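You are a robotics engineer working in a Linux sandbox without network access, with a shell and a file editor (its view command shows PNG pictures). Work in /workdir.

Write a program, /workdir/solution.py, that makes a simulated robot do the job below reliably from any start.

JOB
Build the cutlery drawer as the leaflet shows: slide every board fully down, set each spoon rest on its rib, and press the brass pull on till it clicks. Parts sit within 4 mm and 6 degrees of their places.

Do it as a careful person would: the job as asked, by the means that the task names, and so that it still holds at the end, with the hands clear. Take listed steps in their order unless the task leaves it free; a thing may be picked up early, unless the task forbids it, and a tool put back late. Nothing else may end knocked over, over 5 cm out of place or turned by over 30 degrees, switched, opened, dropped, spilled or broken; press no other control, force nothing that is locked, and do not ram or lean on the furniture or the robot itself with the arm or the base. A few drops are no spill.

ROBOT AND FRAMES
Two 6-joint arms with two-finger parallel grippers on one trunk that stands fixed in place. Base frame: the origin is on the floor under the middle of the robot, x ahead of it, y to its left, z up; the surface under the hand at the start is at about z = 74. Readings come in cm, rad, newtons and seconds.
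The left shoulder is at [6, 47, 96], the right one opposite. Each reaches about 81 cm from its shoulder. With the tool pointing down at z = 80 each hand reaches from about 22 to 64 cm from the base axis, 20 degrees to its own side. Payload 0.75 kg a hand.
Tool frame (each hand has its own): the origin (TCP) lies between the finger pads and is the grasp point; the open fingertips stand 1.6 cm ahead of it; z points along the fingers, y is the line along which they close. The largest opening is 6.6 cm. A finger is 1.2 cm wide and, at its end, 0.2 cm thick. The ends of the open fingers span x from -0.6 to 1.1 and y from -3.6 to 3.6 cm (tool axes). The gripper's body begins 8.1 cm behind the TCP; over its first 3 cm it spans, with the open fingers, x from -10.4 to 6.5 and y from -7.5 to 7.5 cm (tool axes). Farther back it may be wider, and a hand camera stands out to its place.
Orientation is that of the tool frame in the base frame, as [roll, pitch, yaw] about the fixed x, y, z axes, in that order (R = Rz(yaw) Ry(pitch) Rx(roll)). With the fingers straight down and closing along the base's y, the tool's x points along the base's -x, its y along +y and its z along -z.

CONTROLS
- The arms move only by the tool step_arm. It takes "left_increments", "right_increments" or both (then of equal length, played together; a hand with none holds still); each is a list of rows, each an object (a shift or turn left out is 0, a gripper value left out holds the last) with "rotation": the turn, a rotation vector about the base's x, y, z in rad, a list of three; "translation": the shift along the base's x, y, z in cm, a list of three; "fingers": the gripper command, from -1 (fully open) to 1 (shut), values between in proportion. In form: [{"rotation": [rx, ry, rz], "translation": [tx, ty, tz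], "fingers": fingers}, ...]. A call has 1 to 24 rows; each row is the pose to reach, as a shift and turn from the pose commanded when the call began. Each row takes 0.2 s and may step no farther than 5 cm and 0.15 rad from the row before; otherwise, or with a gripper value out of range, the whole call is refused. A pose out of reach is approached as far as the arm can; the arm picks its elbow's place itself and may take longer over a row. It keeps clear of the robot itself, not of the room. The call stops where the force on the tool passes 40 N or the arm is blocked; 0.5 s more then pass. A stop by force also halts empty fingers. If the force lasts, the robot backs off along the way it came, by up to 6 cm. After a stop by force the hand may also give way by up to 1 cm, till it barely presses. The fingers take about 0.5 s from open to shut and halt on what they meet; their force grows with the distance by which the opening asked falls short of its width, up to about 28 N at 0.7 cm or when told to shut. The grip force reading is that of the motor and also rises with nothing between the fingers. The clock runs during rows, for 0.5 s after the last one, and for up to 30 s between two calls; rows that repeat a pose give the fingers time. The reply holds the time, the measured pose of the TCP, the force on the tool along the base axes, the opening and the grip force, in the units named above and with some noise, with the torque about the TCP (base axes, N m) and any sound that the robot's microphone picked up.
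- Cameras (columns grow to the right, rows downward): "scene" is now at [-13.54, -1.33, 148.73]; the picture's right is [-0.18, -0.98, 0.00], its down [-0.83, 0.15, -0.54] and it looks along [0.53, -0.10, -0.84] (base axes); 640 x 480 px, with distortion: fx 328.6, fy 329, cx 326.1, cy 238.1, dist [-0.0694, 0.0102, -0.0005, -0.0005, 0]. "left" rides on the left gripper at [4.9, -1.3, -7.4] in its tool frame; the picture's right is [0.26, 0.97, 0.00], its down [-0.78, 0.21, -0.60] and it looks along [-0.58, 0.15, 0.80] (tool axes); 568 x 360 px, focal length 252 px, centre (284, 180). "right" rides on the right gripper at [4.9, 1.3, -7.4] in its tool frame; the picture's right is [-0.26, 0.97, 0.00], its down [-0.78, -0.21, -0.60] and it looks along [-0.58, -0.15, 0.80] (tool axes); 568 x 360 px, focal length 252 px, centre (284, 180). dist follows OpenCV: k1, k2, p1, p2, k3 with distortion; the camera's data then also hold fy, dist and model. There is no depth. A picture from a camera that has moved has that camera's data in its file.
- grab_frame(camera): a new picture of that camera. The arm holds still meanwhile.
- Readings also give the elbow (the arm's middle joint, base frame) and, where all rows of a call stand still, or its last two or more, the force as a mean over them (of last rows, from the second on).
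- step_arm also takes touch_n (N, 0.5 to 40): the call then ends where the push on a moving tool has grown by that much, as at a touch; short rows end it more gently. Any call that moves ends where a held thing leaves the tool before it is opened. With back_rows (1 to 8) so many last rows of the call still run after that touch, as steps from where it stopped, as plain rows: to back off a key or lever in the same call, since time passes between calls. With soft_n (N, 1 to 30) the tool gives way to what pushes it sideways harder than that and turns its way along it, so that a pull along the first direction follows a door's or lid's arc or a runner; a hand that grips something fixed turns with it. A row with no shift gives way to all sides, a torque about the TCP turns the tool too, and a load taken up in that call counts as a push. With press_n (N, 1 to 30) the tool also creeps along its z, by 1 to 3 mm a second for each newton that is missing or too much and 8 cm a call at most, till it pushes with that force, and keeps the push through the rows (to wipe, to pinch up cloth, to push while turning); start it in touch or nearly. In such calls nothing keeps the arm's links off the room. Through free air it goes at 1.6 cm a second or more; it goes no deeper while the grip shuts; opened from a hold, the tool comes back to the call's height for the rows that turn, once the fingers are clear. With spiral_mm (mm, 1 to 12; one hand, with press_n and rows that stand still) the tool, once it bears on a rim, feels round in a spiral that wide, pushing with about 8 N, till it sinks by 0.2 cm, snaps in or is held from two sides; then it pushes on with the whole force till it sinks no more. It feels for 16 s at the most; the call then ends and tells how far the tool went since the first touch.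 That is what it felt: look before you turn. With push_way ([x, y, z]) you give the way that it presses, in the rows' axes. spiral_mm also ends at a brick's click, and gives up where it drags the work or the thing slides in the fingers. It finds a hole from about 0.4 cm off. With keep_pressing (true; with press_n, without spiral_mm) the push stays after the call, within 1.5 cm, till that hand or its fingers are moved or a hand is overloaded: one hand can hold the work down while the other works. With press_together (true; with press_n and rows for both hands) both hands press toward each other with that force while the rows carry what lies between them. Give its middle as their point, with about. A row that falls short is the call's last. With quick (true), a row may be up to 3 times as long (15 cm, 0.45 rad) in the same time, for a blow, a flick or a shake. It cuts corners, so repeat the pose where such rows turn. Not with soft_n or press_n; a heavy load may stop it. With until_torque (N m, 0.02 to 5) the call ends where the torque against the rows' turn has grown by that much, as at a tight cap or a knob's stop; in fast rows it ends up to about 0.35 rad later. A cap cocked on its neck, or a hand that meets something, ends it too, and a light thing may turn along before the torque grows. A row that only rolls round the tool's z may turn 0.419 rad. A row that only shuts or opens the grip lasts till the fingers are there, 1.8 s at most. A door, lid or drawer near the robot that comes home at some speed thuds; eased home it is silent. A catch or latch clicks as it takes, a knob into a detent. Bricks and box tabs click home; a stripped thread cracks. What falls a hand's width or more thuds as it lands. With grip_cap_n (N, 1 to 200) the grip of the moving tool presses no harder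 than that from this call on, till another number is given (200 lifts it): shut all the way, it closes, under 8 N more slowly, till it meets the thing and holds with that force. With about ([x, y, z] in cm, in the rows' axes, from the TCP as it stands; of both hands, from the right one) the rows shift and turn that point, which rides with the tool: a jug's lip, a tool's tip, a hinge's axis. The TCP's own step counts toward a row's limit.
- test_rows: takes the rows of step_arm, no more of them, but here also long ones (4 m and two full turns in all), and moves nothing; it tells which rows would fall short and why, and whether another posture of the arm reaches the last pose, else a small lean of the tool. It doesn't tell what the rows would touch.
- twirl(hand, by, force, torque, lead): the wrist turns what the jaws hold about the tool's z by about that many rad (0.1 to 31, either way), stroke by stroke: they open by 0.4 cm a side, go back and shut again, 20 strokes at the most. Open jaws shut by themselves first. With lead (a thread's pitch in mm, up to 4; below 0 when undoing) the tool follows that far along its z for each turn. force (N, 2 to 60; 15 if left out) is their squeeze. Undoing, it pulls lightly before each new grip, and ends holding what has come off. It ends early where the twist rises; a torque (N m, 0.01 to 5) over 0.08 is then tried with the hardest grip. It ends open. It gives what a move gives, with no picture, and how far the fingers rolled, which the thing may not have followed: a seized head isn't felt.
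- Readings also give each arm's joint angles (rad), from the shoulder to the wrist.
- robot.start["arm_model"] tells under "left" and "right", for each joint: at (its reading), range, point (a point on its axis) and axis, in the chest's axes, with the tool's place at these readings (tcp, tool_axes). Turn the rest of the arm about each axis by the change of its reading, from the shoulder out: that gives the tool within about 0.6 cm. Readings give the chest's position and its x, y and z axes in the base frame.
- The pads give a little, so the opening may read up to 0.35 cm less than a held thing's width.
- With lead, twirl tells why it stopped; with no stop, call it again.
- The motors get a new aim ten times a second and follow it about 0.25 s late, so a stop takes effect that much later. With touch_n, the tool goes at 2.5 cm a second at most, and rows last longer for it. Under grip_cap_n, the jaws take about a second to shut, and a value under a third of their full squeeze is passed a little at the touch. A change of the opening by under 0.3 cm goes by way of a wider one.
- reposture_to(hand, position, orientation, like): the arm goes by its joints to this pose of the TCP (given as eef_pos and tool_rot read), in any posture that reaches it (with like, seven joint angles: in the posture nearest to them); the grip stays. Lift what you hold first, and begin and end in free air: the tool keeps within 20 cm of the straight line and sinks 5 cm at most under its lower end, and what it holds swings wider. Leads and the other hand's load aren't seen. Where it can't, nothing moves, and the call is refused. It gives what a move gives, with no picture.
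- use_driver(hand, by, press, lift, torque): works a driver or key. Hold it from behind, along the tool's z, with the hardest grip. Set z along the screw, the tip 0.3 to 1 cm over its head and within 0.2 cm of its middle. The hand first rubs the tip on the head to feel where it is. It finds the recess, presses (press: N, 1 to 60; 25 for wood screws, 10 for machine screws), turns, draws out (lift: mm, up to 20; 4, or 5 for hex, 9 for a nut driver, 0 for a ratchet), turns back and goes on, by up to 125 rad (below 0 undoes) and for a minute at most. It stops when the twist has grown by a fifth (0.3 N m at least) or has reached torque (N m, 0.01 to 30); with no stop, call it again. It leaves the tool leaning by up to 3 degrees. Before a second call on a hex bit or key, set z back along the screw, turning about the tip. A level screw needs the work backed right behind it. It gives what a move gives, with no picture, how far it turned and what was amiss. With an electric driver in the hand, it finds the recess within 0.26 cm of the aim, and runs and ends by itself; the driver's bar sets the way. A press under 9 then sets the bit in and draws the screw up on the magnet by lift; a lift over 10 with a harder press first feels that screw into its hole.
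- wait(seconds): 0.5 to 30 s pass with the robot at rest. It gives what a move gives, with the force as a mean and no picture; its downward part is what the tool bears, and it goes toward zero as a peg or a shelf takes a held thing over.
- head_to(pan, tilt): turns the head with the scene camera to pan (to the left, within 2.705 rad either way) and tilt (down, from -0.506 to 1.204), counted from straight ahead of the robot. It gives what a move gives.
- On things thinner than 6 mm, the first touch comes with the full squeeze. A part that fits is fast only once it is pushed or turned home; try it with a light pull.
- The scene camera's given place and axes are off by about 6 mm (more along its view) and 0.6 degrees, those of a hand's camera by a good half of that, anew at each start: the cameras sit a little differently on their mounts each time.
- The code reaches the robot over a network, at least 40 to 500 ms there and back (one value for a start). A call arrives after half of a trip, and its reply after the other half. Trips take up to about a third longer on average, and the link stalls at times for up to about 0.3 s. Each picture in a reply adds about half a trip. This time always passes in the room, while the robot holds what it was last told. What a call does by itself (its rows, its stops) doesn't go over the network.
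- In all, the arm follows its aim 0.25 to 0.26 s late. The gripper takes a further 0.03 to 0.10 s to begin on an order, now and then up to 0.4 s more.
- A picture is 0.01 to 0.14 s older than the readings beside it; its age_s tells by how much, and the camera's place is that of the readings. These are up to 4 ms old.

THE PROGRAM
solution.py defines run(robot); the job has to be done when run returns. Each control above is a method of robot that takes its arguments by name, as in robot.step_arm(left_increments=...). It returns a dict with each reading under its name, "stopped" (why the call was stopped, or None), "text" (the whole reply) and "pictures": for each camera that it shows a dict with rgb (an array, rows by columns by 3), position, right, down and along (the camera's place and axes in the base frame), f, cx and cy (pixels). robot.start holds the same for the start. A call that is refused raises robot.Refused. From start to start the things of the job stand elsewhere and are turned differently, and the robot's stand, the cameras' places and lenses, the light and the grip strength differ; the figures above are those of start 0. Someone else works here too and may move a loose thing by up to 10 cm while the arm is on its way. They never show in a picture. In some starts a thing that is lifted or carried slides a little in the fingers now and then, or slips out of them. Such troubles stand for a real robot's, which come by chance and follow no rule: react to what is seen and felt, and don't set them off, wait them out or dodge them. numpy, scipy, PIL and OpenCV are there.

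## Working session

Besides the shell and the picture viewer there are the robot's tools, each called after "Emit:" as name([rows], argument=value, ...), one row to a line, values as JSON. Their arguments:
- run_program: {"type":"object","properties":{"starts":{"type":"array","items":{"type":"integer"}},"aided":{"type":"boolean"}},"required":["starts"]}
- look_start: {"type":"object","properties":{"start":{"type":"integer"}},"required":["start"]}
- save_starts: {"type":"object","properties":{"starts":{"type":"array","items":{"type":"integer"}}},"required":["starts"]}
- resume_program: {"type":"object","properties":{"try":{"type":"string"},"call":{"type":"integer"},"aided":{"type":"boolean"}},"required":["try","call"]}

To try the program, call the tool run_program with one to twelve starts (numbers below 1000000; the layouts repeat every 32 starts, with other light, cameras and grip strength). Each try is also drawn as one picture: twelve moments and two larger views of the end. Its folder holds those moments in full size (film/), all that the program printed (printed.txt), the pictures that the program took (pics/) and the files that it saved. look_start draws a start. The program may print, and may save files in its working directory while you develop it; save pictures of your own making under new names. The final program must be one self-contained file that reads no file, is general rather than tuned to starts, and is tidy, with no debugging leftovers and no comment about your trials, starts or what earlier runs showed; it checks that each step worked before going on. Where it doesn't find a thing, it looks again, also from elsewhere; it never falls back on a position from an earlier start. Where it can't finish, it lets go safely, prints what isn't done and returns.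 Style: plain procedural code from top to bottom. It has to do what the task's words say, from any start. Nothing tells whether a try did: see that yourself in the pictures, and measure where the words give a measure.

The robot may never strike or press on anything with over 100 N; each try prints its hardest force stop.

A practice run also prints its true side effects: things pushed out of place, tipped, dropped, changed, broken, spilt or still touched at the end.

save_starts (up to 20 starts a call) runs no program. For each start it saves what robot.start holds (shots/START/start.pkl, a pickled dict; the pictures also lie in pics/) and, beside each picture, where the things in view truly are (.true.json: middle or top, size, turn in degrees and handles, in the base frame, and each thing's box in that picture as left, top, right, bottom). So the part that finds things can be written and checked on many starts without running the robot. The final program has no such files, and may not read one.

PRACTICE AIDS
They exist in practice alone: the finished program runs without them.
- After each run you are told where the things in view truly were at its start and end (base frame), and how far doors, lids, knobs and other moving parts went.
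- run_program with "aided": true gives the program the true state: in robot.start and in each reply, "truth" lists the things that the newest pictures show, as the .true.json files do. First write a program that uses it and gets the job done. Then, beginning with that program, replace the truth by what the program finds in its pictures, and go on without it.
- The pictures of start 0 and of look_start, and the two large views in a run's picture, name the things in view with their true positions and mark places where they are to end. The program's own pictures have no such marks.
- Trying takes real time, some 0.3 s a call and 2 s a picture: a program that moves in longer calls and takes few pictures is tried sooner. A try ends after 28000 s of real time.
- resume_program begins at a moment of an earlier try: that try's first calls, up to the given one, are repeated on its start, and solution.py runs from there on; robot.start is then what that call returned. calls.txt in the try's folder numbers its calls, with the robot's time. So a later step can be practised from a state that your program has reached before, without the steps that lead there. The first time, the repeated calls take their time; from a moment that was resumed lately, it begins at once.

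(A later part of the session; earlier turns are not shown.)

```bash
cd /workdir; cp -r src src_ctx7; cat src/y_run.py src/i_seat.py
```

```text
# ------------------------------------------------------------------ the job

def take_stock():
    """Looks over the table with the hands out of the way, and searches for what isn't where it was taken to be."""
    for hand in HANDS:
        park(hand)
    look('scene')
    for thing in movables():
        thing.sure &= thing.seat is not None or thing.share is None or thing.share > 0.3
    due = [thing for thing in W.missing if thing.kind in SEATS or thing is W.shell]
    for thing in [thing for thing in movables() if not thing.sure] + due:
        find_again(thing)


def get_rid_of(way):
    """Empties the hand after a failure: what it still holds is set down, and what it has lost will be searched for."""
    hand, part = way.hand, way.part
    if W.held[hand] and holds(hand):
        aside = place_aside(part, [(hand, inv(part.T), 4)])
        if aside and set_down(aside):
            return
        glide(hand, part, shift(z=TABLE_Z - carry(place(part), part.shape.outline)[:, 2].min()) @ place(part), 0.5, free=False)
    if W.held[hand]:
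        attach(part, None)
        part.sure, part.fallen = False, True
        lose(part)
        let_go(hand, 6.6)
        lift(hand, 5)


def fit_part(way):
    if pick(way):
        for _ in range(3):
            if bring(way) and put_in(way):
                leave(way)
                return make_sure(way)
            if not holds(way.hand) or not W.shell.sure and not find_again(W.shell):
                break
    get_rid_of(way)
    return False


def prospect(way, due):
    """How well the work could go on with a thing set aside in this way; it is something if a due part gets free."""
    start = snapshot()
    put(way.part, None, way.target, np.zeros(6))
    score = better_shell_path()[1]
    if not np.isfinite(score):
        score = 5 * any(way_aside(part) for part in due if part is not way.part)
    restore(start)
    return score


def make_room(least=-np.inf):
    """Sets aside what helps the most: the part that is due if it lies badly, or something in the way."""
    parts = open_jobs()[0][2]
    if parts[0].kind == 'pull' and 0.8 < place(parts[0])[2, 2] < 0.97 and W.setbacks % 4 < 2:
        poke(parts[0], (0, 0.3, 1.6), 0.4, 2)
        return inspect(parts[0]) and place(parts[0])[2, 2] > 0.97
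    loose = [thing for thing in movables() if thing.seat is None and thing is not W.shell
             and (thing.kind in ('spoon rest', 'pull', 'front') or thing.parent is not None and thing.parent is W.shell)]
    ways = [way for way in map(way_aside, loose) if way]
    for way in ways:
        away = min(np.linalg.norm(place_in(way.part, part)[:3, 3]) for part in parts)
        way.value = prospect(way, parts) - 2 * way.part.moves - 3 * (way.part.kind == 'front') - 0.03 * away
    way = max(ways, key=lambda way: way.value, default=None)
    if way is None or way.value < least:
        return False
    way.part.moves += 1
    done = pick(way) and set_down(way)
    get_rid_of(way)
    return done


def build():
    """Goes through the leaflet. Before each part it slides the shell or clears the way where that is needed."""
    slides, cleared = 0, False
    for _ in range(60):
        take_stock()
        if W.shell not in W.things or not open_jobs() or not open_jobs()[0][2] or W.setbacks > 7:
            return
        way = best_way()
        value = way.value if way else 0
        path, score = better_shell_path() if value < 5.8 and slides < (4 if way is None else 1) else (None, 0)
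        if path is not None and len(path) > 2:
            slides += 1
            W.setbacks += not slide_shell(path)
        elif way is None:
            slides = 0
            W.setbacks += 2 - make_room()
        elif value < 4.2 and not cleared and make_room(better_shell_path()[1] + 2):
            slides, cleared = 0, True
        elif fit_part(way):
            slides, cleared, W.setbacks = 0, False, 0
        else:
            W.setbacks += 1


def run(robot):
    begin(robot)
    try:
        if survey():
            build()
    except robot.Refused as refusal:
        print('The robot refused a command:', refusal)
    for hand in HANDS:
        if W.held[hand]:
            get_rid_of(SimpleNamespace(hand=hand, part=W.held[hand]))
        park(hand)
    undone = [f'{len(seats)} x {kind}' for kind, seats, _ in open_jobs()]
    print('Not done: ' + ', '.join(undone) if undone else 'The drawer is built.')
# ------------------------------------------------------------------ leading a part to its seat

GUIDES = {'long divider': 'end board', 'cross divider': 'long divider', 'spoon rest': 'long divider'}


def seated(kind):
    return [thing for thing in W.things if thing.kind == kind and thing.seat is not None]


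def seat_pose(way):
    """Where the part has to end; the parts that hold it may lie a little off their own seats."""
    kind, goal = way.part.kind, way.goal.copy()
    if kind == 'pull':
        return place(seated('front')[0]) @ inv(SEATS['front'][0]) @ goal
    if kind in GUIDES:
        guides, marks = seated(GUIDES[kind]), [(-9, 0, 3), (9, 0, 3)]
        points = np.vstack([carry(guide.T, marks) for guide in guides])
        meant = np.vstack([carry(SEATS[guide.kind][guide.seat], marks) for guide in guides])
        slope, aside = np.polyfit(meant[:, 0], (points - meant)[:, 1], 1)
        goal[1, 3] += (aside + slope * goal[0, 3]) * min((10.6 - abs(goal[1, 3])) / 5.1, 1)
        goal = goal @ pose(rot_z(slope * (kind == 'long divider')))
    return place(W.shell) @ goal


def standoff(way):
    """How far along and across the part comes down beside its seat, so as to pass the tabs or a wall."""
    if way.part.kind == 'spoon rest' and abs(way.goal[1, 3]) > LONG_Y[2]:
        return -0.45 * np.sign(way.goal[1, 3] * way.goal[1, 0]), 0
    return 0, -0.7 * (way.part.kind == 'front')


def misfit(way):
    """Shift and turn of the part from its seat; the shift along it is taken a little above its lower edge."""
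    miss = offset(seat_pose(way), place(way.part))
    return miss + [1.2 * miss[4], 0, 0, 0, 0, 0]


def end_heights(way):
    half = way.part.shape.high[0]
    return carry(inv(seat_pose(way)) @ place(way.part), [(-half, 0, 0), (half, 0, 0)])[:, 2]


def gauge(way, touched=0.0, own=False):
    """Looks at the held part. If it has touched, it may have turned in the fingers and pushed the others."""
    allow_motion(way.part, touched)
    for thing in in_shell():
        allow_motion(thing, touched * (0.1 if thing is W.shell else 0.3))
    for camera in (way.hand, OTHER[way.hand])[1 - own:]:
        look(camera, [way.part] + in_shell())


def joint_moves(way, moves):
    """Turns of the joints for moves (along, across, up, turn) of the part. Sideways only the wrist moves: the rest sticks."""
    hand, T, q = way.hand, place(way.part), true_joints(way.hand)
    J = np.kron(np.eye(2), rot_z(-yaw_of(T))) @ joint_twists(hand, q, carry(T, (0, 0, 1.2)))
    joints, moves = np.zeros((4, 6)), np.array(moves)
    joints[[0, 1, 3], 3:] = np.linalg.inv(J[[0, 1, 5], 3:]).T
    drop = min(moves[:, 2].min(), -0.3)
    joints[2] = (joints_to(hand, way.part, shift(z=drop) @ T) - q) / drop
    return moves @ joints


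def trim(way, moves):
    drive(way.hand, true_joints(way.hand) + joint_moves(way, moves), free=False)


def ramp(move, count):
    return np.outer(np.arange(1, count + 1) / count, move)


def wave(count, period):
    return np.sin(2 * np.pi * np.arange(1, count + 1) / period)


def lower(way, height, stride=0.4, free=False, aside=(0, 0)):
    """Takes the part squarely to this height over its seat."""
    glide(way.hand, way.part, seat_pose(way) @ shift(*aside, height), stride, free=free)


def hover(way, height, aside):
    """Brings the part, from above, squarely to this height over its seat."""
    for _ in range(3):
        miss = misfit(way) - [*aside, height, 0, 0, 0]
        if (np.abs(miss) < spread((0.35, 0.35, 0.45), (1.5, min(8 / way.part.shape.high[0], 1.5), 3))).all():
            break
        if miss[2] < 0.6:
            lower(way, height + 0.9, 0.4, True, aside)
        lower(way, height, 0.25, True, aside)
        gauge(way)


def sink(way, level, swings, aside=(0, 0)):
    """Lowers the part slowly past a level at which it may catch, swinging it by so much along, across and at its ends."""
    top, (along, across, ends), count = min(level + 0.3, misfit(way)[2]), swings, 36
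    start = np.r_[aside, top, 0] - misfit(way)[[0, 1, 2, 5]]
    rows = start + np.c_[along * wave(count, 18), across * wave(count, 12), np.linspace(0, level - 0.45 - top, count),
                         ends / way.part.shape.high[0] * wave(count, 12)]
    trim(way, np.vstack([ramp(start, int(abs(start[2]) / 0.2) + 2), rows, rows[-1] + ramp([0, 0, -0.45, 0], 4)]))
    gauge(way, 1)
    return end_heights(way).max() < level - 0.45


def centre(way, tolerance):
    """Sets a part midway between the ends of its play."""
    for _ in range(3):
        miss = misfit(way)[0]
        if abs(miss) < tolerance:
            break
        trim(way, ramp([-miss, 0, 0, 0], 2))
        gauge(way, 0.2)


def view_afresh(way):
    """Looks at the held part from another side, and from yet others till it is seen."""
    for touched in (0, 1, 2):
        watch(OTHER[way.hand], way.part, anew=True)
        gauge(way, touched, own=True)
        if is_seen(way.part):
            break


def withdraw(way, height):
    """Takes the part up to this height over its seat for another try."""
    glide(way.hand, way.part, shift(z=height - end_heights(way).min()) @ place(way.part), 0.4)
    gauge(way, 0.7)


# ------------------------------------------------------------------ putting each kind of part in

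def enter(way, level, aside):
    """Lowers both ends of a board past the mouths of their grooves."""
    half = way.part.shape.high[0]
    sink(way, level, (0, 0, 0.25), aside)
    for _ in range(3):
        heights, miss = end_heights(way) - level, misfit(way)
        side = np.sign(heights[0] - heights[1])
        astray = miss[1] + side * half * miss[5]
        if heights.max() < -0.5 or heights.min() > -0.35 or heights.min() < -0.2 * half or abs(astray) > 0.3:
            break
        swing = 0.15 / half * wave(24, 12) - miss[5] / 2
        pushed = ramp([0.15 * side - miss[0], -astray / 2, 0, 0], 6)[np.arange(24).clip(0, 5)]
        trim(way, pushed + np.c_[np.linspace(0, 0.1 * side, 24), -side * half * swing, np.linspace(0, -0.4, 24), swing])
        gauge(way, 1)
    return end_heights(way).max() < level - 0.5


def slide_down(way, height):
    """Takes a board that has entered its grooves down to this height. Tells whether it has come there."""
    lower(way, min(end_heights(way).min() - 0.3, ENTRY[way.part.kind] - 2), 0.25)
    gauge(way, 0.7)
    for limit in (1.1, 2.5, 3.5):
        if end_heights(way).max() > ENTRY[way.part.kind] - limit:
            return False
        lower(way, height)
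        gauge(way, 0.5, own=True)
        if end_heights(way).max() < height + 0.6:
            return abs(misfit(way)[1]) < 0.35
    return False


def put_board(way, aside):
    if not enter(way, ENTRY[way.part.kind], aside) or not slide_down(way, 0.55):
        return False
    centre(way, 0.045 if way.part.kind == 'long divider' else 0.07)
    trim(way, ramp([0, 0, -misfit(way)[2], 0], 4))
    return True


def put_cross(way, aside):
    """Into the grooves of the walls, then into the slots of the long dividers, then with its own slots over these."""
    if not enter(way, ENTRY[way.part.kind], aside):
        return False
    for level in (4.8, 2.4):
        for _ in range(2):
            if end_heights(way).min() > level + 0.9:
                lower(way, level + 0.5, 0.3)
            if end_heights(way).max() < level - 0.45 or sink(way, level, (0.2, 0.1, 0.05)):
                break
        else:
            return False
    lower(way, -0.2, 0.3)
    gauge(way, 0.5)
    return end_heights(way).max() < 0.5


def put_rest(way, aside):
    """In between the long dividers, then over its rib."""
    if not sink(way, ENTRY['spoon rest'], (0.15, 0, 0), aside):
        return False
    lower(way, 1.4, 0.3)
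    watch(OTHER[way.hand], way.part)
    gauge(way, 0.5, own=True)
    for attempt in range(4):
        if misfit(way)[2] > 2.5:
            break
        sink(way, 0.6, (0, 0.12, 0), aside * attempt)
        if misfit(way)[2] < 0.25:
            return True
        withdraw(way, 1.6)
    return False


def put_front(way, aside):
    """With its back against the tabs, then down till they are in its channels."""
    lower(way, ENTRY['front'] + 0.8, 0.25, aside=aside + [0, 0.05])
    gauge(way, 0.3)
    for push in (0.15, 0.25, 0.35):
        entered = sink(way, ENTRY['front'], (0.15, 0, 0.15), aside + [0, push])
        if entered or end_heights(way).min() < ENTRY['front'] - 1.3:
            break
    if not entered or abs(misfit(way)[1]) + abs(misfit(way)[5]) * 11 > 0.42:
        return False
    lower(way, 0, 0.25)
    gauge(way, 0.5, own=True)
    return end_heights(way).max() < 1.8 and abs(misfit(way)[1]) + abs(misfit(way)[5]) * 11 < 0.55


def put_pull(way, aside):
    """Its legs over the front's edge, then pressed on and rubbed to and fro till it clicks into its recess."""
    clicks = W.clicks
    sink(way, ENTRY['pull'], (0, 0.1, 0), aside)
    for force in (5, 7, 9, 11):
        if W.clicks > clicks or misfit(way)[2] > ENTRY['pull'] - 0.15 or abs(misfit(way)[1]) > 0.3:
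            break
        centre(way, 0.06)
        sways = [joint_moves(way, np.outer(wave(count, count), [width, 0, 0, 0])) for width, count in ((0.35, 14), (0.7, 20))]
        if W.clicks == clicks:
            press(way.hand, place(way.part)[:3, 3], misfit(way)[2], force, sways)
            gauge(way, 1, own=True)
    return W.clicks > clicks


PUT = {'end board': put_board, 'long divider': put_board, 'cross divider': put_cross, 'spoon rest': put_rest,
       'front': put_front, 'pull': put_pull}


def put_in(way):
    level = ENTRY[way.part.kind]
    for attempt in range(6):
        if not holds(way.hand) or not is_seen(way.part):
            break
        hover(way, level + 1, standoff(way))
        if PUT[way.part.kind](way, W.random.normal(size=2) * 0.04 * min(attempt, 3)):
            return True
        withdraw(way, level + 1.8)
        if attempt % 2 or not is_seen(way.part):
            view_afresh(way)
    return False


def leave(way):
    """Lets go of the part where it is in the shell, and takes the hand away."""
    hand, part = way.hand, way.part
    part.seat, part.home = way.seat, inv(place(W.shell)) @ seat_pose(way)
    attach(part, W.shell)
    let_go(hand, GRIP_SPOTS[part.kind][3] + 1.1)
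    lift(hand, max(8.7 - place_in(W.hand[hand], W.shell)[2, 3], 0) + 4)
    set_fingers(hand, 6.6)


def sits(way):
    """Checks from two sides that the part is all the way down; it may have dropped to its seat, or stayed where it was."""
    part, half = way.part, way.part.shape.high[0]
    for attempt in range(3):
        watch(OTHER[way.hand], part, attempt > 0)
        views, start, results = [take_view(hand) for hand in (way.hand, OTHER[way.hand])], snapshot(), []
        for T in (part.home, part.T):
            restore(start)
            put(part, W.shell, T, spread((0.2, 0.1, 0.3), (1.5, min(12 / half, 4), min(5 / half, 2))))
            shares = []
            for view in views:
                match(view, in_shell())
                shares += [part.share] * (part.share is not None)
            results.append((np.mean(shares or 0), snapshot()))
        part.share, state = max(results, key=lambda result: result[0])
        restore(state)
        if is_seen(part):
            return end_heights(way).max() < 0.3 and (np.abs(misfit(way)) < spread(0.4, 6)).all()
    return False


def make_sure(way):
    """Presses on a part that has stayed too high. If it still doesn't sit, it counts as loose again."""
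    part = way.part
    for force in (6, 14, None):
        if sits(way):
            return True
        heights = end_heights(way)
        if force is None or not is_seen(part) or heights.max() < 0.2 or np.abs(misfit(way)[:2]).max() > 0.5:
            break
        spot = np.clip((heights[1] - heights[0]) / heights.max(), -0.75, 0.75) * part.shape.high[0]
        poke(part, (spot, 0, part.shape.high[2]), heights.max(), force)
    part.seat, part.sure = None, is_seen(part)
    return False


def bring(way):
    """Carries the part over its seat, and has the other hand look at it from two sides."""
    hand, part, level = way.hand, way.part, ENTRY[way.part.kind]
    T = seat_pose(way) @ shift(*standoff(way), level + 1) @ inv(part.T)
    if joints_for(hand, T)[1] < -0.6 or not travel(hand, above(hand, T, max(3.5, 9.5 - level - way.goal[2, 3]))):
        return False
    allow_motion(part, 1.2)
    for attempt in range(3):
        if not holds(hand):
            return False
        watch(OTHER[hand], part, attempt > 0)
        gauge(way, 0.7 * attempt, own=attempt > 0)
        if (part.share or 0) > FOUND + 0.08:
            break
    W.shell.sure = is_seen(W.shell)
    if not is_seen(part) or not W.shell.sure:
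        return False
    lower(way, level + 1.1, 0.4, True, standoff(way))
    view_afresh(way)
    return True
```

```bash
cd /workdir; cat src/g_plan.py src/h_skills.py
```

```text
# ------------------------------------------------------------------ what goes where, and by which grip

SEATS = {                      # in the shell's frame, in the order of the leaflet
    'end board': [flat(END_X[0], 0, QUARTER, FLOOR_Z), flat(END_X[1], 0, -QUARTER, FLOOR_Z)],
    'long divider': [flat(LONG_X, y, 0, FLOOR_Z) for y in LONG_Y],
    'cross divider': [flat(x, 0, QUARTER, FLOOR_Z) for x in CROSS_X],
    'spoon rest': [flat(RIB_X, y, QUARTER, FLOOR_Z) for y in RIB_Y],
    'front': [flat(18.22, 0, QUARTER, 0.12)],
    'pull': [flat(18.22, 0, QUARTER, 6.82)]}
EITHER_WAY = ('cross divider', 'spoon rest')
ENTRY = {'end board': 6.1, 'long divider': 6.1, 'cross divider': 6.1, 'spoon rest': 4.8, 'front': 3.3, 'pull': 1.4}
GRIP_SPOTS = {                 # x of the spots, their y and heights, the width there, and the opening that comes to it
    'shell': ((-12.5, -7, -2, 1, 6.7, 12.4), 11.2, (6.0,), 1.22, 3.8),
    'end board': ((-2.7, -1.7, 1.7, 2.7), 0, (4.2, 5.0), 0.9, 2.5),
    'long divider': ((-6, -3, 0, 2, 7), 0, (3.4, 4.2), 0.6, 2.3),
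    'cross divider': ((-2.73, 2.73), 0, (3.6, 4.3), 0.6, 2.3),
    'spoon rest': ((0,), 0, (2.2, 2.6), 2.4, 4.4),
    'front': ((-3, 0, 3), 0, (7.2, 7.9), 1.5, 3.3),
    'pull': ((0,), -1, (2.2,), 4.0, 5.8)}


def grips(kind):
    """Tool poses in the thing's frame, and what speaks against each."""
    spots, y, heights, _, _ = GRIP_SPOTS[kind]
    choices = list(itertools.product(spots, (y, -y) if kind == 'shell' else (y,), heights, (1, -1), range(-36, 37, 9)))
    poses = [pose(rot_y(np.radians(lean)) @ np.diag([-side, side, -1]), (x, y, z + 1.6 * np.cos(np.radians(lean)) - 1.6))
             for x, y, z, side, lean in choices]
    droop = 0.25 if kind == 'front' else 0.08
    return np.array(poses), np.array([(lean / 27) ** 2 + droop * abs(x) + 2 * (z - heights[0]) for x, _, z, _, lean in choices])


def jaws(kind, grip):
    """The width that a grip takes, and the opening that comes to it."""
    return GRIP_SPOTS[kind][3:] if abs(grip[1, 1]) > 0.5 else (np.ptp(SHAPES[kind].outline @ grip[:3, 1]), 6.6)


def ease_at(hand, tools, lift):
    """How well the hand reaches these poses and those above them; the robot won't go close to its own plate."""
    ease = np.minimum(joints_for(hand, tools)[1], joints_for(hand, shift(z=lift) @ tools)[1] + 0.3)
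    return np.minimum(ease, tools[..., 0, 3] - 22)


def grip_quality(hand, tools, opening, things):
    """How well the hand can come down to each of these poses among the things; below 0 it can't."""
    quality, spheres = ease_at(hand, tools, 3.5), hand_spheres(hand, opening)
    for z in (0, 1.5, 3, 5):
        good = quality > 0
        quality[good] = np.minimum(quality[good], 10 * (room(moved(shift(z=z) @ tools[good], spheres), things) - 0.15))
    return quality


def pick_quality(hand, part, shells=None):
    """How well each grip picks the part up: with the shell where it stands, or at each of these poses."""
    tools, opening = place(part) @ grips(part.kind)[0], GRIP_SPOTS[part.kind][4]
    if shells is None:
        return grip_quality(hand, tools, opening, obstacles(but=[part]))[None]
    quality = np.tile(grip_quality(hand, tools, opening, obstacles(but=[part] + in_shell())), (len(shells), 1))
    near = np.flatnonzero(np.linalg.norm(shells[:, :3, 3] - place(part)[:3, 3], axis=1) < 32)
    spheres, back = hand_spheres(hand, opening), np.linalg.inv(shells[near])
    spheres = np.vstack([spheres[:1], spheres[(spheres[:, 3] > 0.9) & (spheres[:, 2] > -6)]])
    for k in np.flatnonzero(quality[0] > 0):
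        placed = moved(back @ tools[k], spheres)
        gap = box_distance(placed[..., :3], np.array([-17.4, -12.4, 0]), np.array([18.5, 12.4, 7.5])) - placed[..., 3]
        quality[near, k] = np.minimum(quality[near, k], 3 * (gap.min(1) - 0.7))
    return quality


def ways_to_seat(job, shells=None):
    """Each hand, part, seat and turn, with how good each grip is for it (below 0: no good) at each pose of the shell."""
    (kind, seats, parts), stands = job, place(W.shell)[None] if shells is None else shells
    poses, costs = grips(kind)
    built = [(thing.shape, place_in(thing, W.shell)) for thing in in_shell() if thing not in parts]
    for hand in HANDS if parts else ():
        picks = [pick_quality(hand, part, shells) for part in parts]
        spheres = hand_spheres(hand, GRIP_SPOTS[kind][3] + 0.8)
        for seat, turn in itertools.product(seats, (0, np.pi) if kind in EITHER_WAY else (0,)):
            goal = SEATS[kind][seat] @ pose(rot_z(turn))
            k = np.flatnonzero((np.max(picks, (0, 1)) > 0) & (room(moved(goal @ poses, spheres), built, 0) > 0.25))
            ease = ease_at(hand, stands[:, None] @ (goal @ poses[k]), ENTRY[kind] + 1)
            for part, pick_ease in zip(parts, picks) if len(k) else ():
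                values = 2 + 2 * np.sqrt(ease.clip(0, 4)) + 0.7 * np.sqrt(pick_ease[:, k].clip(0, 2)) - costs[k]
                values = np.where(np.minimum(ease, pick_ease[:, k]) > 0, values.clip(0.1), -1)
                yield SimpleNamespace(part=part, seat=seat, goal=goal, hand=hand, grips=poses[k], values=values)


def open_jobs():
    """For each step of the leaflet that isn't done: the kind of part, its free seats, and the parts that may go in next."""
    jobs = []
    for kind, seats in SEATS.items():
        parts = [thing for thing in W.things if thing.kind == kind]
        free = [seat for seat in range(len(seats)) if seat not in [part.seat for part in parts]]
        loose = [part for part in parts if part.seat is None]
        if free:
            jobs.append((kind, free, [part for part in loose if part.parent is W.shell] or loose))
    return jobs


def best_way():
    """The best way to go on with the shell where it stands, or None."""
    ways = [way for way in ways_to_seat(open_jobs()[0]) if way.values.max() > 0]
    for way in ways:
        values = way.values[0] + W.random.normal(size=len(way.grips)) * 0.3 * min(W.setbacks, 3)
        way.grip, way.value = way.grips[np.argmax(np.where(way.values[0] > 0, values, -9))], values.max()
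    return max(ways, key=lambda way: way.value, default=None)


# ------------------------------------------------------------------ setting a part aside

def loose_grips(part):
    """Sets of grips to move a part by. A small one may be taken by its sides or by its ends, from all round."""
    if part.kind not in ('spoon rest', 'pull'):
        return [grips(part.kind)[0]]
    pinch = (0, 0, 1.3) if part.kind == 'spoon rest' else (0, -1, 1.2)
    choices = list(itertools.product((0, np.pi), np.radians(range(0, 360, 9)), (0.3, 0.7)))
    return [np.array([pose(rot_z(closing + side) @ rot_y(lean), pinch) @ shift(z=depth - 1.6) for side, lean, depth in choices])
            for closing in (0, QUARTER)]


def place_aside(part, choices):
    """The best of the choices (hand, grip, quality) and a free place to set the part down: upright, or nearer to that."""
    others, stances = obstacles(but=[part]), np.array(resting(part.kind, part.fallen))
    uprightness = stances[:, 2, 2].round()
    stances = stances[(np.abs(stances[:, 2, 2] - uprightness) < 0.01) & (uprightness >= min(round(place(part)[2, 2]) + 1, 1))]
    spots = W.random.uniform((W.table_edge + 4, -57, TABLE_Z), (62, 45, TABLE_Z), (3000, 3))
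    targets = np.array([shift(*spot) @ stances[W.random.integers(len(stances))] for spot in spots])
    clear = room(moved(targets, np.pad(part.shape.outline[::3], ((0, 0), (0, 1)))), others, 0)
    handy = np.max([ease_at('right', targets @ grip, 3.5) for grip in grips(part.kind)[0][[4, 13]]], 0)
    liking = np.minimum(clear, 6) + np.clip(handy, -4, 4) + np.minimum(np.abs(spots[:, 1]), 45) / 6 + 10 * targets[:, 2, 2]
    chosen = [k for k in np.argsort(-liking) if clear[k] > 2][:200]
    options = []
    for hand, grip, quality in choices if chosen else ():
        opening = jaws(part.kind, grip)[1]
        least = np.minimum(grip_quality(hand, targets[chosen] @ grip, opening, others), quality)
        value = liking[chosen] + 5 * np.sqrt(np.clip(least, 0, 4)) - 3 * (place(part) @ grip)[2, 2] - opening
        n = np.argmax(np.where(least > 0, value, -99))
        if least[n] > 0:
            options.append(SimpleNamespace(part=part, hand=hand, grip=grip, target=targets[chosen[n]], value=value[n]))
    return max(options, key=lambda option: option.value, default=None)


def way_aside(part):
    choices = []
    for hand, poses in itertools.product(HANDS, loose_grips(part)):
        quality = grip_quality(hand, place(part) @ poses, jaws(part.kind, poses[0])[1], obstacles(but=[part]))
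        choices += [(hand, poses[k], quality[k]) for k in np.flatnonzero(quality > 0)]
    return place_aside(part, choices)


# ------------------------------------------------------------------ where the shell should stand

CELL_TURN = np.radians(5)
STAYING = 3.0                  # what it is worth not to have to slide the shell


def shell_routes(things):
    """The poses to which the shell can be slid, how long the way is, and for each the pose before it on the way."""
    origin, free = np.array([0.0, -60.0]), np.ones((200, 240), np.uint8)
    free[:37] = 0
    others = np.vstack([carry(T, shape.outline) for shape, T in things])
    others = others[others[:, 2] < TABLE_Z + 9]
    free[tuple(np.clip(np.round((others[:, :2] - origin) * 2).astype(int), 0, (199, 239)).T)] = 0
    distance = cv2.distanceTransform(free, cv2.DIST_L2, 5) / 2
    start = place(W.shell)
    rim = np.vstack([carry(place_in(thing, W.shell), thing.shape.outline) for thing in in_shell()])[:, :2]
    corners = cv2.boxPoints(cv2.minAreaRect(rim.astype(np.float32)))
    rim = np.vstack([np.linspace(corners[k - 1], corners[k], 24, endpoint=False) for k in range(4)])
    xs = start[0, 3] + np.arange(np.floor(28 - start[0, 3]), np.ceil(66 - start[0, 3]))
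    ys = start[1, 3] + np.arange(np.floor(-28 - start[1, 3]), np.ceil(22 - start[1, 3]))
    X, Y, A = np.meshgrid(xs, ys, yaw_of(start) + CELL_TURN * np.arange(72), indexing='ij')
    gap = np.full(X.shape, 9.0)
    for u, v in rim:
        i = np.round((X + u * np.cos(A[0, 0]) - v * np.sin(A[0, 0]) - origin[0]) * 2).astype(int)
        j = np.round((Y + u * np.sin(A[0, 0]) + v * np.cos(A[0, 0]) - origin[1]) * 2).astype(int)
        gap = np.minimum(gap, distance[i.clip(0, 199), j.clip(0, 239)])
    first = np.abs(xs - start[0, 3]).argmin(), np.abs(ys - start[1, 3]).argmin(), 0
    near = (np.hypot(X - X[first], Y - Y[first]) < 2.5) & (np.abs(wrap(A - A[first])) < 0.1)
    usable = near | ((gap > 0.7) & (X > min(W.table_edge + 7, X[first])))
    number = np.where(usable, np.cumsum(usable).reshape(usable.shape) - 1, -1)
    padded = np.pad(np.pad(number, ((1, 1), (1, 1), (0, 0)), constant_values=-1), ((0, 0), (0, 0), (1, 1)), 'wrap')
    sources, targets, lengths = [], [], []
    for i, j, k in itertools.product(range(3), repeat=3):
        beside = padded[i:i + len(xs), j:j + len(ys), k:k + 72][usable]
        length = np.linalg.norm([i - 1, j - 1, 1.5 * (k - 1)]) * (1 + 3 / (gap[usable] + 0.2) ** 2)
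        sources.append(np.flatnonzero(beside >= 0))
        targets.append(beside[beside >= 0])
        lengths.append(length[beside >= 0])
    graph = sparse.csr_matrix((np.concatenate(lengths), (np.concatenate(sources), np.concatenate(targets))))
    length, before = dijkstra(graph, indices=number[first], return_predecessors=True)
    poses = np.array([flat(*cell) for cell in zip(X[usable], Y[usable], A[usable])])
    return poses, np.where((gap[usable] > 1) | (length == 0), length, np.inf), before


def better_shell_path():
    """The way to the pose in which the most of the next parts can go in (None if none can), and how good that is."""
    poses, length, before = shell_routes(obstacles(but=in_shell())[:-2])
    cells = np.r_[length.argmin(), W.random.permutation(np.flatnonzero(np.isfinite(length)))[:2500]]
    score, going = np.r_[STAYING, -0.03 * length[cells[1:]]], np.arange(len(cells))
    for number, job in enumerate(open_jobs()):
        (kind, seats, parts), shells = job, poses[cells[going]]
        values = -np.ones((len(seats) + len(parts), len(going)))
        for way in ways_to_seat(job, shells):
            value = np.where((shells @ way.goal)[:, 0, 3] > W.table_edge, way.values.max(1), -1)
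            rows = [seats.index(way.seat), len(seats) + parts.index(way.part)]
            values[rows] = np.maximum(values[rows], value)
        score[going] += np.maximum(values, 0).sum(0) / (2 + 0.6 * number)
        if number == 0:
            score += np.where(values.max(0) < 0, -np.inf, values.max(0).clip(0, 6.3))
        going = going[(values[:len(seats)].min(0) > 0) & np.isfinite(score[going])]
        if not len(going):
            break
    path = [cells[score.argmax()]]
    while before[path[-1]] >= 0:
        path.append(before[path[-1]])
    return poses[path[::-1]] if np.isfinite(score.max()) else None, score.max()


def hold_on_shell(path):
    """The hand and grip that take the shell farthest along the path with the least twist, and how far that is."""
    (poses, costs), options = grips('shell'), []
    built = [(thing.shape, place_in(thing, W.shell)) for thing in in_shell()[1:]]
    tools = path[:, None] @ poses
    ahead = np.array([offset(T, path[min(k + 3, len(path) - 1)]) for k, T in enumerate(path)])[:, None]
    lever = poses[:, 0, 3] * ahead[..., 1] - poses[:, 1, 3] * ahead[..., 0]
    torque = np.abs(120 * ahead[..., 5] - lever) / (np.linalg.norm(ahead * [1, 1, 0, 0, 0, 11], axis=-1) + 1e-6)
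    for hand in HANDS:
        spheres = hand_spheres(hand, GRIP_SPOTS['shell'][4])
        good = (joints_for(hand, tools)[1] > 1.2) & (room(moved(poses, spheres), built, 0) > 0.3)
        good[0] &= ease_at(hand, tools[0], 3.5) > 0.3
        for k in range(0, len(path), 3):
            good[k, good[k]] = room(moved(tools[k, good[k]], spheres), obstacles(but=in_shell())) > 0.5
        good = good.cumprod(0)
        score = (good * np.clip(1.3 - torque / 12, 0.1, 1)).sum(0) - costs
        options += [(score[k], hand, poses[k], good[:, k].sum() - 1) for k in np.flatnonzero(good.sum(0) > 1)]
    return max(options, key=lambda option: option[0])[1:] if options else None


# ------------------------------------------------------------------ where to look from

def viewpoints(hand, spots, distances, most=120):
    """Postures, clear of everything, from which the hand's camera faces one of the spots."""
    count, lens = 15 * most, W.lens[hand]
    heading, drop = W.random.uniform(-np.pi, np.pi, count), W.random.uniform(0.35, 1.45, count)
    sight = np.c_[np.cos(heading) * np.cos(drop), np.sin(heading) * np.cos(drop), -np.sin(drop)]
    eyes = spots[W.random.integers(len(spots), size=count)] - sight * W.random.uniform(*distances, (count, 1))
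    raise_aim = rot_x(np.arctan(-0.5 * lens.K[1, 2] / lens.K[1, 1]))
    cameras = np.array([pose(rot_z(a) @ rot_y(QUARTER + b) @ rot_z(roll) @ raise_aim, eye)
                        for a, b, roll, eye in zip(heading, drop, W.random.uniform(-np.pi, np.pi, count), eyes)])
    return usable(hand, cameras @ inv(place_in(W.camera[hand], W.arm[hand])), most)


def usable(hand, tools, most):
    joints, ease = joints_for(hand, tools)
    joints = joints[(ease > 1) & (np.abs(joints[:, 3]) < 1.7)][:most]
    return joints[arm_room(hand, joints) > 3] if len(joints) else joints


def edges_in_view(hand, q, wanted):
    now, W.q[hand] = W.q[hand], q - W.arm[hand].T
    view = SimpleNamespace(name=hand, K=W.lens[hand].K, size=W.lens[hand].size, T=place(W.camera[hand]))
    scene = bodies()
    W.q[hand] = now
    return view, scene, edge_samples(view, scene, wanted, 9.0)


def expected_doubt(hand, q, part, prior):
    """How unsure the part's ends would still be, relative to the shell, after a picture from this posture."""
    view, scene, S = edges_in_view(hand, q, [part] + in_shell())
    G = sample_twists(view, S) @ adjoint(place(part))
    J = np.c_[G * (S.body == [body[0] for body in scene].index(part))[:, None], G]
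    information = J.T @ (J * sample_weights(view, S, np.where(np.abs(S.sign) > 0.25, 1.5, 0.15))[:, None])
    information[:6, :6] += np.linalg.inv(prior)
    information[6:, 6:] += np.diag(spread(0.5, 1) ** -2)
    half = part.shape.high[0]
    return np.sqrt(np.diag(np.linalg.inv(information))[:6] @ np.array([1.3, 1.3, 1, 2, half, 1.3 * half]) ** 2)


def watch(hand, part, anew=False):
    """Takes the hand to where its camera best shows how the part lies in the shell."""
    if W.opening[hand] < 6:
        set_fingers(hand, 6.6)
    now, J = true_joints(hand), twist_in(part, W.shell)
    prior = 2 * J @ W.cov @ J.T + np.diag(spread(0.1, (0.3, 1.5, 0.3)) ** 2)
    ends = carry(place(part), [(x * part.shape.high[0], 0, 1) for x in (-0.8, -0.3, 0.3, 0.8)])
    joints, options = viewpoints(hand, ends, (14, 32), 160)[:45], []
    if not anew and arm_room(hand, [now])[0] > 3:
        options.append((0.9 * expected_doubt(hand, now, part, prior), now))
    for _ in range(2):
        for q in joints:
            if not anew or np.linalg.norm(offset(tool_at(hand, now), tool_at(hand, q))[:3]) > 8:
                options.append((expected_doubt(hand, q, part, prior) * (1 + 0.05 * np.abs(q - now).max()), q))
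        options.sort(key=lambda option: option[0])
        nearby = [tool_at(hand, q) @ nudge(W.random.normal(size=6) * spread(2.5, 9)) for _, q in options[:4] * 12]
        joints = usable(hand, np.array(nearby), 48)[:20] if nearby else []
    return any(route(hand, q) is not None and travel(hand, q) for _, q in options[:6])
# ------------------------------------------------------------------ taking hold

def lift(hand, height, opening=None):
    """Raises the hand straight up as far as the arm allows, and from the shoulder beyond that."""
    top = place(W.arm[hand])[2, 3] + height
    for _ in range(3):
        T = place(W.arm[hand])
        rise = top - T[2, 3]
        if rise < 1.2:
            break
        straight = max([z for z in np.linspace(0, rise, 8) if joints_for(hand, shift(z=z) @ T)[1] > -0.3], default=0)
        path = line(hand, W.arm[hand], shift(z=straight) @ T, 1.0)
        drive(hand, path + [raised(path[-1], z / 50) for z in np.arange(1, rise - straight + 0.5)], opening)


def let_go(hand, opening):
    set_fingers(hand, opening)
    W.held[hand] = None
    fade(W.hand[hand], np.eye(4), 0.5, SLACK)


def grasp(hand, thing, grip):
    """Brings the fingers round the thing, by sight, and shuts them. Tells whether they hold it."""
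    (W.width[hand], opening), expected = jaws(thing.kind, grip), place(thing)
    over = carry(expected, thing.shape.outline)[:, 2].max() - (expected @ grip)[2, 3] + 2.4
    if not travel(hand, above(hand, expected @ grip, over + 3), opening):
        return False
    if abs(W.opening[hand] - opening) > 0.3:
        set_fingers(hand, opening)
    for height in (over, 0):
        look(hand)
        if not is_seen(thing) or np.linalg.norm(offset(expected, place(thing)) * [1, 1, 1, 8, 8, 8]) > 3:
            thing.sure = is_seen(thing)
            lift(hand, 3)
            return False
        T = shift(z=height) @ place(thing) @ grip
        glide(hand, W.hand[hand], T)
        settle(hand, W.hand[hand], T, spread((0.25, 0.15, 0.25), (1.5, 2, 1.2)), 2)
    set_fingers(hand, 0)
    if holds(hand):
        return True
    let_go(hand, opening)
    lift(hand, over + 2)
    thing.sure = False
    return False


def holds(hand):
    return abs(W.opening[hand] + 0.12 - W.width[hand]) < 0.3


def pick(way):
    hand, part = way.hand, way.part
    if not grasp(hand, part, way.grip):
        return False
    rise = 8.5 - carry(part.T, part.shape.outline)[:, 2].min() if part.parent is W.shell else 5
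    attach(part, W.hand[hand])
    W.held[hand] = part
    lift(hand, rise)
    loosen(part, spread((0.12, 0.4, 0.12), (4, 2, 3)), way.grip)
    closing = np.abs(way.grip[:3, 1]) > 0.5
    constrain(part, W.hand[hand], inv(way.grip), spread(np.where(closing, 0.1, 3), np.where(closing, 30, 0.8)))
    look(hand)
    return holds(hand)


def set_down(way):
    """Stands the held part on the table and lets go of it."""
    hand, part = way.hand, way.part
    if not travel(hand, above(hand, way.target @ inv(part.T), 5)) or not holds(hand):
        return False
    for height in (1.2, -0.1):
        allow_motion(part, 0.7)
        look(hand)
        glide(hand, part, shift(z=height) @ way.target, 0.4, free=height > 0)
    attach(part, None)
    let_go(hand, jaws(part.kind, way.grip)[1])
    lift(hand, 6)
    T = place(part)
    put(part, None, shift(*(T - way.target)[:2, 3]) @ way.target, spread((0.4, 0.4, 0.05), (0.5, 0.5, 4)), upright=True)
    look(hand)
    part.sure, part.fallen = is_seen(part), way.target[2, 2] < 0.5 or not is_seen(part)
    return True


def press(hand, point, depth, force, sways=()):
    """Pushes straight down on a point, with these sways of the joints till something clicks, and eases off again.

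    Each joint is commanded on by as much as it gives."""
    q, T, clicks = true_joints(hand), place(W.hand[hand]), W.clicks
    give = -force * joint_twists(hand, q, point)[2] / STIFFNESS
    pressed = joints_to(hand, W.hand[hand], shift(z=-depth) @ T) + give
    drive(hand, np.linspace(q, pressed, 9)[1:], free=False)
    for sway in sways:
        if W.clicks == clicks:
            drive(hand, pressed + sway, free=False)
    eased = true_joints(hand)
    drive(hand, np.linspace(eased + give, eased, 5)[1:], free=False)


def poke(thing, spot, depth, force):
    """Presses down on a spot of a thing with the shut fingertips."""
    choices = list(itertools.product(range(4), range(-36, 37, 12)))
    turns = np.array([pose(rot_z(yaw_of(place(thing)) + k * QUARTER) @ rot_y(np.radians(180 + lean))) @ shift(-0.19, 0, -1.62)
                      for k, lean in choices])
    costs = np.array([(lean / 27) ** 2 + 0.5 * (k % 2 == 0) for k, lean in choices])
    tools = shift(*carry(place(thing), spot)) @ turns
    quality = np.array([grip_quality(hand, shift(z=0.5) @ tools, 0, obstacles(but=[thing])) for hand in HANDS])
    side, k = np.unravel_index(np.where(quality > 0, np.sqrt(np.clip(quality, 0, 4)) - costs, -9).argmax(), quality.shape)
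    hand = HANDS[side]
    if quality[side, k] <= 0 or not travel(hand, above(hand, tools[k], 5)):
        return
    look(hand)
    set_fingers(hand, 0.15)
    for height in (1.5, 0.4):
        T = shift(*carry(place(thing), spot) + height * UP) @ turns[k]
        glide(hand, W.hand[hand], T, 0.6)
        settle(hand, W.hand[hand], T, spread((0.2, 0.2, 0.3), 3), 2)
        look(hand)
    press(hand, carry(place(thing), spot), depth + 0.4, force)
    glide(hand, W.hand[hand], shift(z=1.5) @ T, 0.25)
    lift(hand, 5)
    set_fingers(hand, 6.6)


# ------------------------------------------------------------------ sliding the shell

def drag(hand, path):
    """Leads the gripped shell along the path by sight. Returns the step of the path that it has come to."""
    shell, at, stalled, lead = W.shell, 0, 0, np.zeros(2)
    grip = place_in(W.hand[hand], shell)
    while stalled < 3:
        before, tool = place(shell), place(W.hand[hand])
        T = path[min(at + 2, len(path) - 1)] @ grip
        T[:3, :3] = rot_z(np.clip(wrap(yaw_of(tool @ inv(grip)) - yaw_of(before)), -0.3, 0.3)) @ T[:3, :3]
        T[:2, 3] += lead + np.clip(tool - before @ grip, -1, 1)[:2, 3]
        if joints_for(hand, T)[1] < -0.2 or not glide(hand, W.hand[hand], T, 0.8, free=False):
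            break
        lead = np.clip(0.7 * (T - place(W.hand[hand]))[:2, 3], -2.5, 2.5)
        carried = place(W.hand[hand]) @ inv(tool) @ before
        shell.T = flat(*carried[:2, 3], yaw_of(carried), before[2, 3])
        loosen(shell, spread((0.6, 0.6, 0.02), (0.1, 0.1, 3.5)), upright=True)
        look('scene', in_shell())
        look(hand, in_shell())
        misses = [np.linalg.norm(offset(place(shell), T) * [1, 1, 0, 0, 0, 14]) for T in path[at:at + 4]]
        at, stalled = at + np.argmin(misses), 0 if np.argmin(misses) else stalled + 1
        if at == len(path) - 1 or W.opening[hand] < 0.6:
            break
    glide(hand, W.hand[hand], place(W.hand[hand]), free=False)
    return at


def slide_shell(path):
    """Slides the shell along the path, with a new grip where need be. Tells whether it has come to the end."""
    for _ in range(5):
        hold = hold_on_shell(path)
        if hold is None:
            return False
        hand, grip, last = hold
        park(OTHER[hand])
        if not grasp(hand, W.shell, grip):
            return False
        path = path[drag(hand, path[:last + 1]):]
        let_go(hand, GRIP_SPOTS['shell'][4])
        lift(hand, 5)
        allow_motion(W.shell, 0.5)
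        look(hand, in_shell())
        path[0] = place(W.shell)
        if len(path) < 3:
            return True
    return False
```

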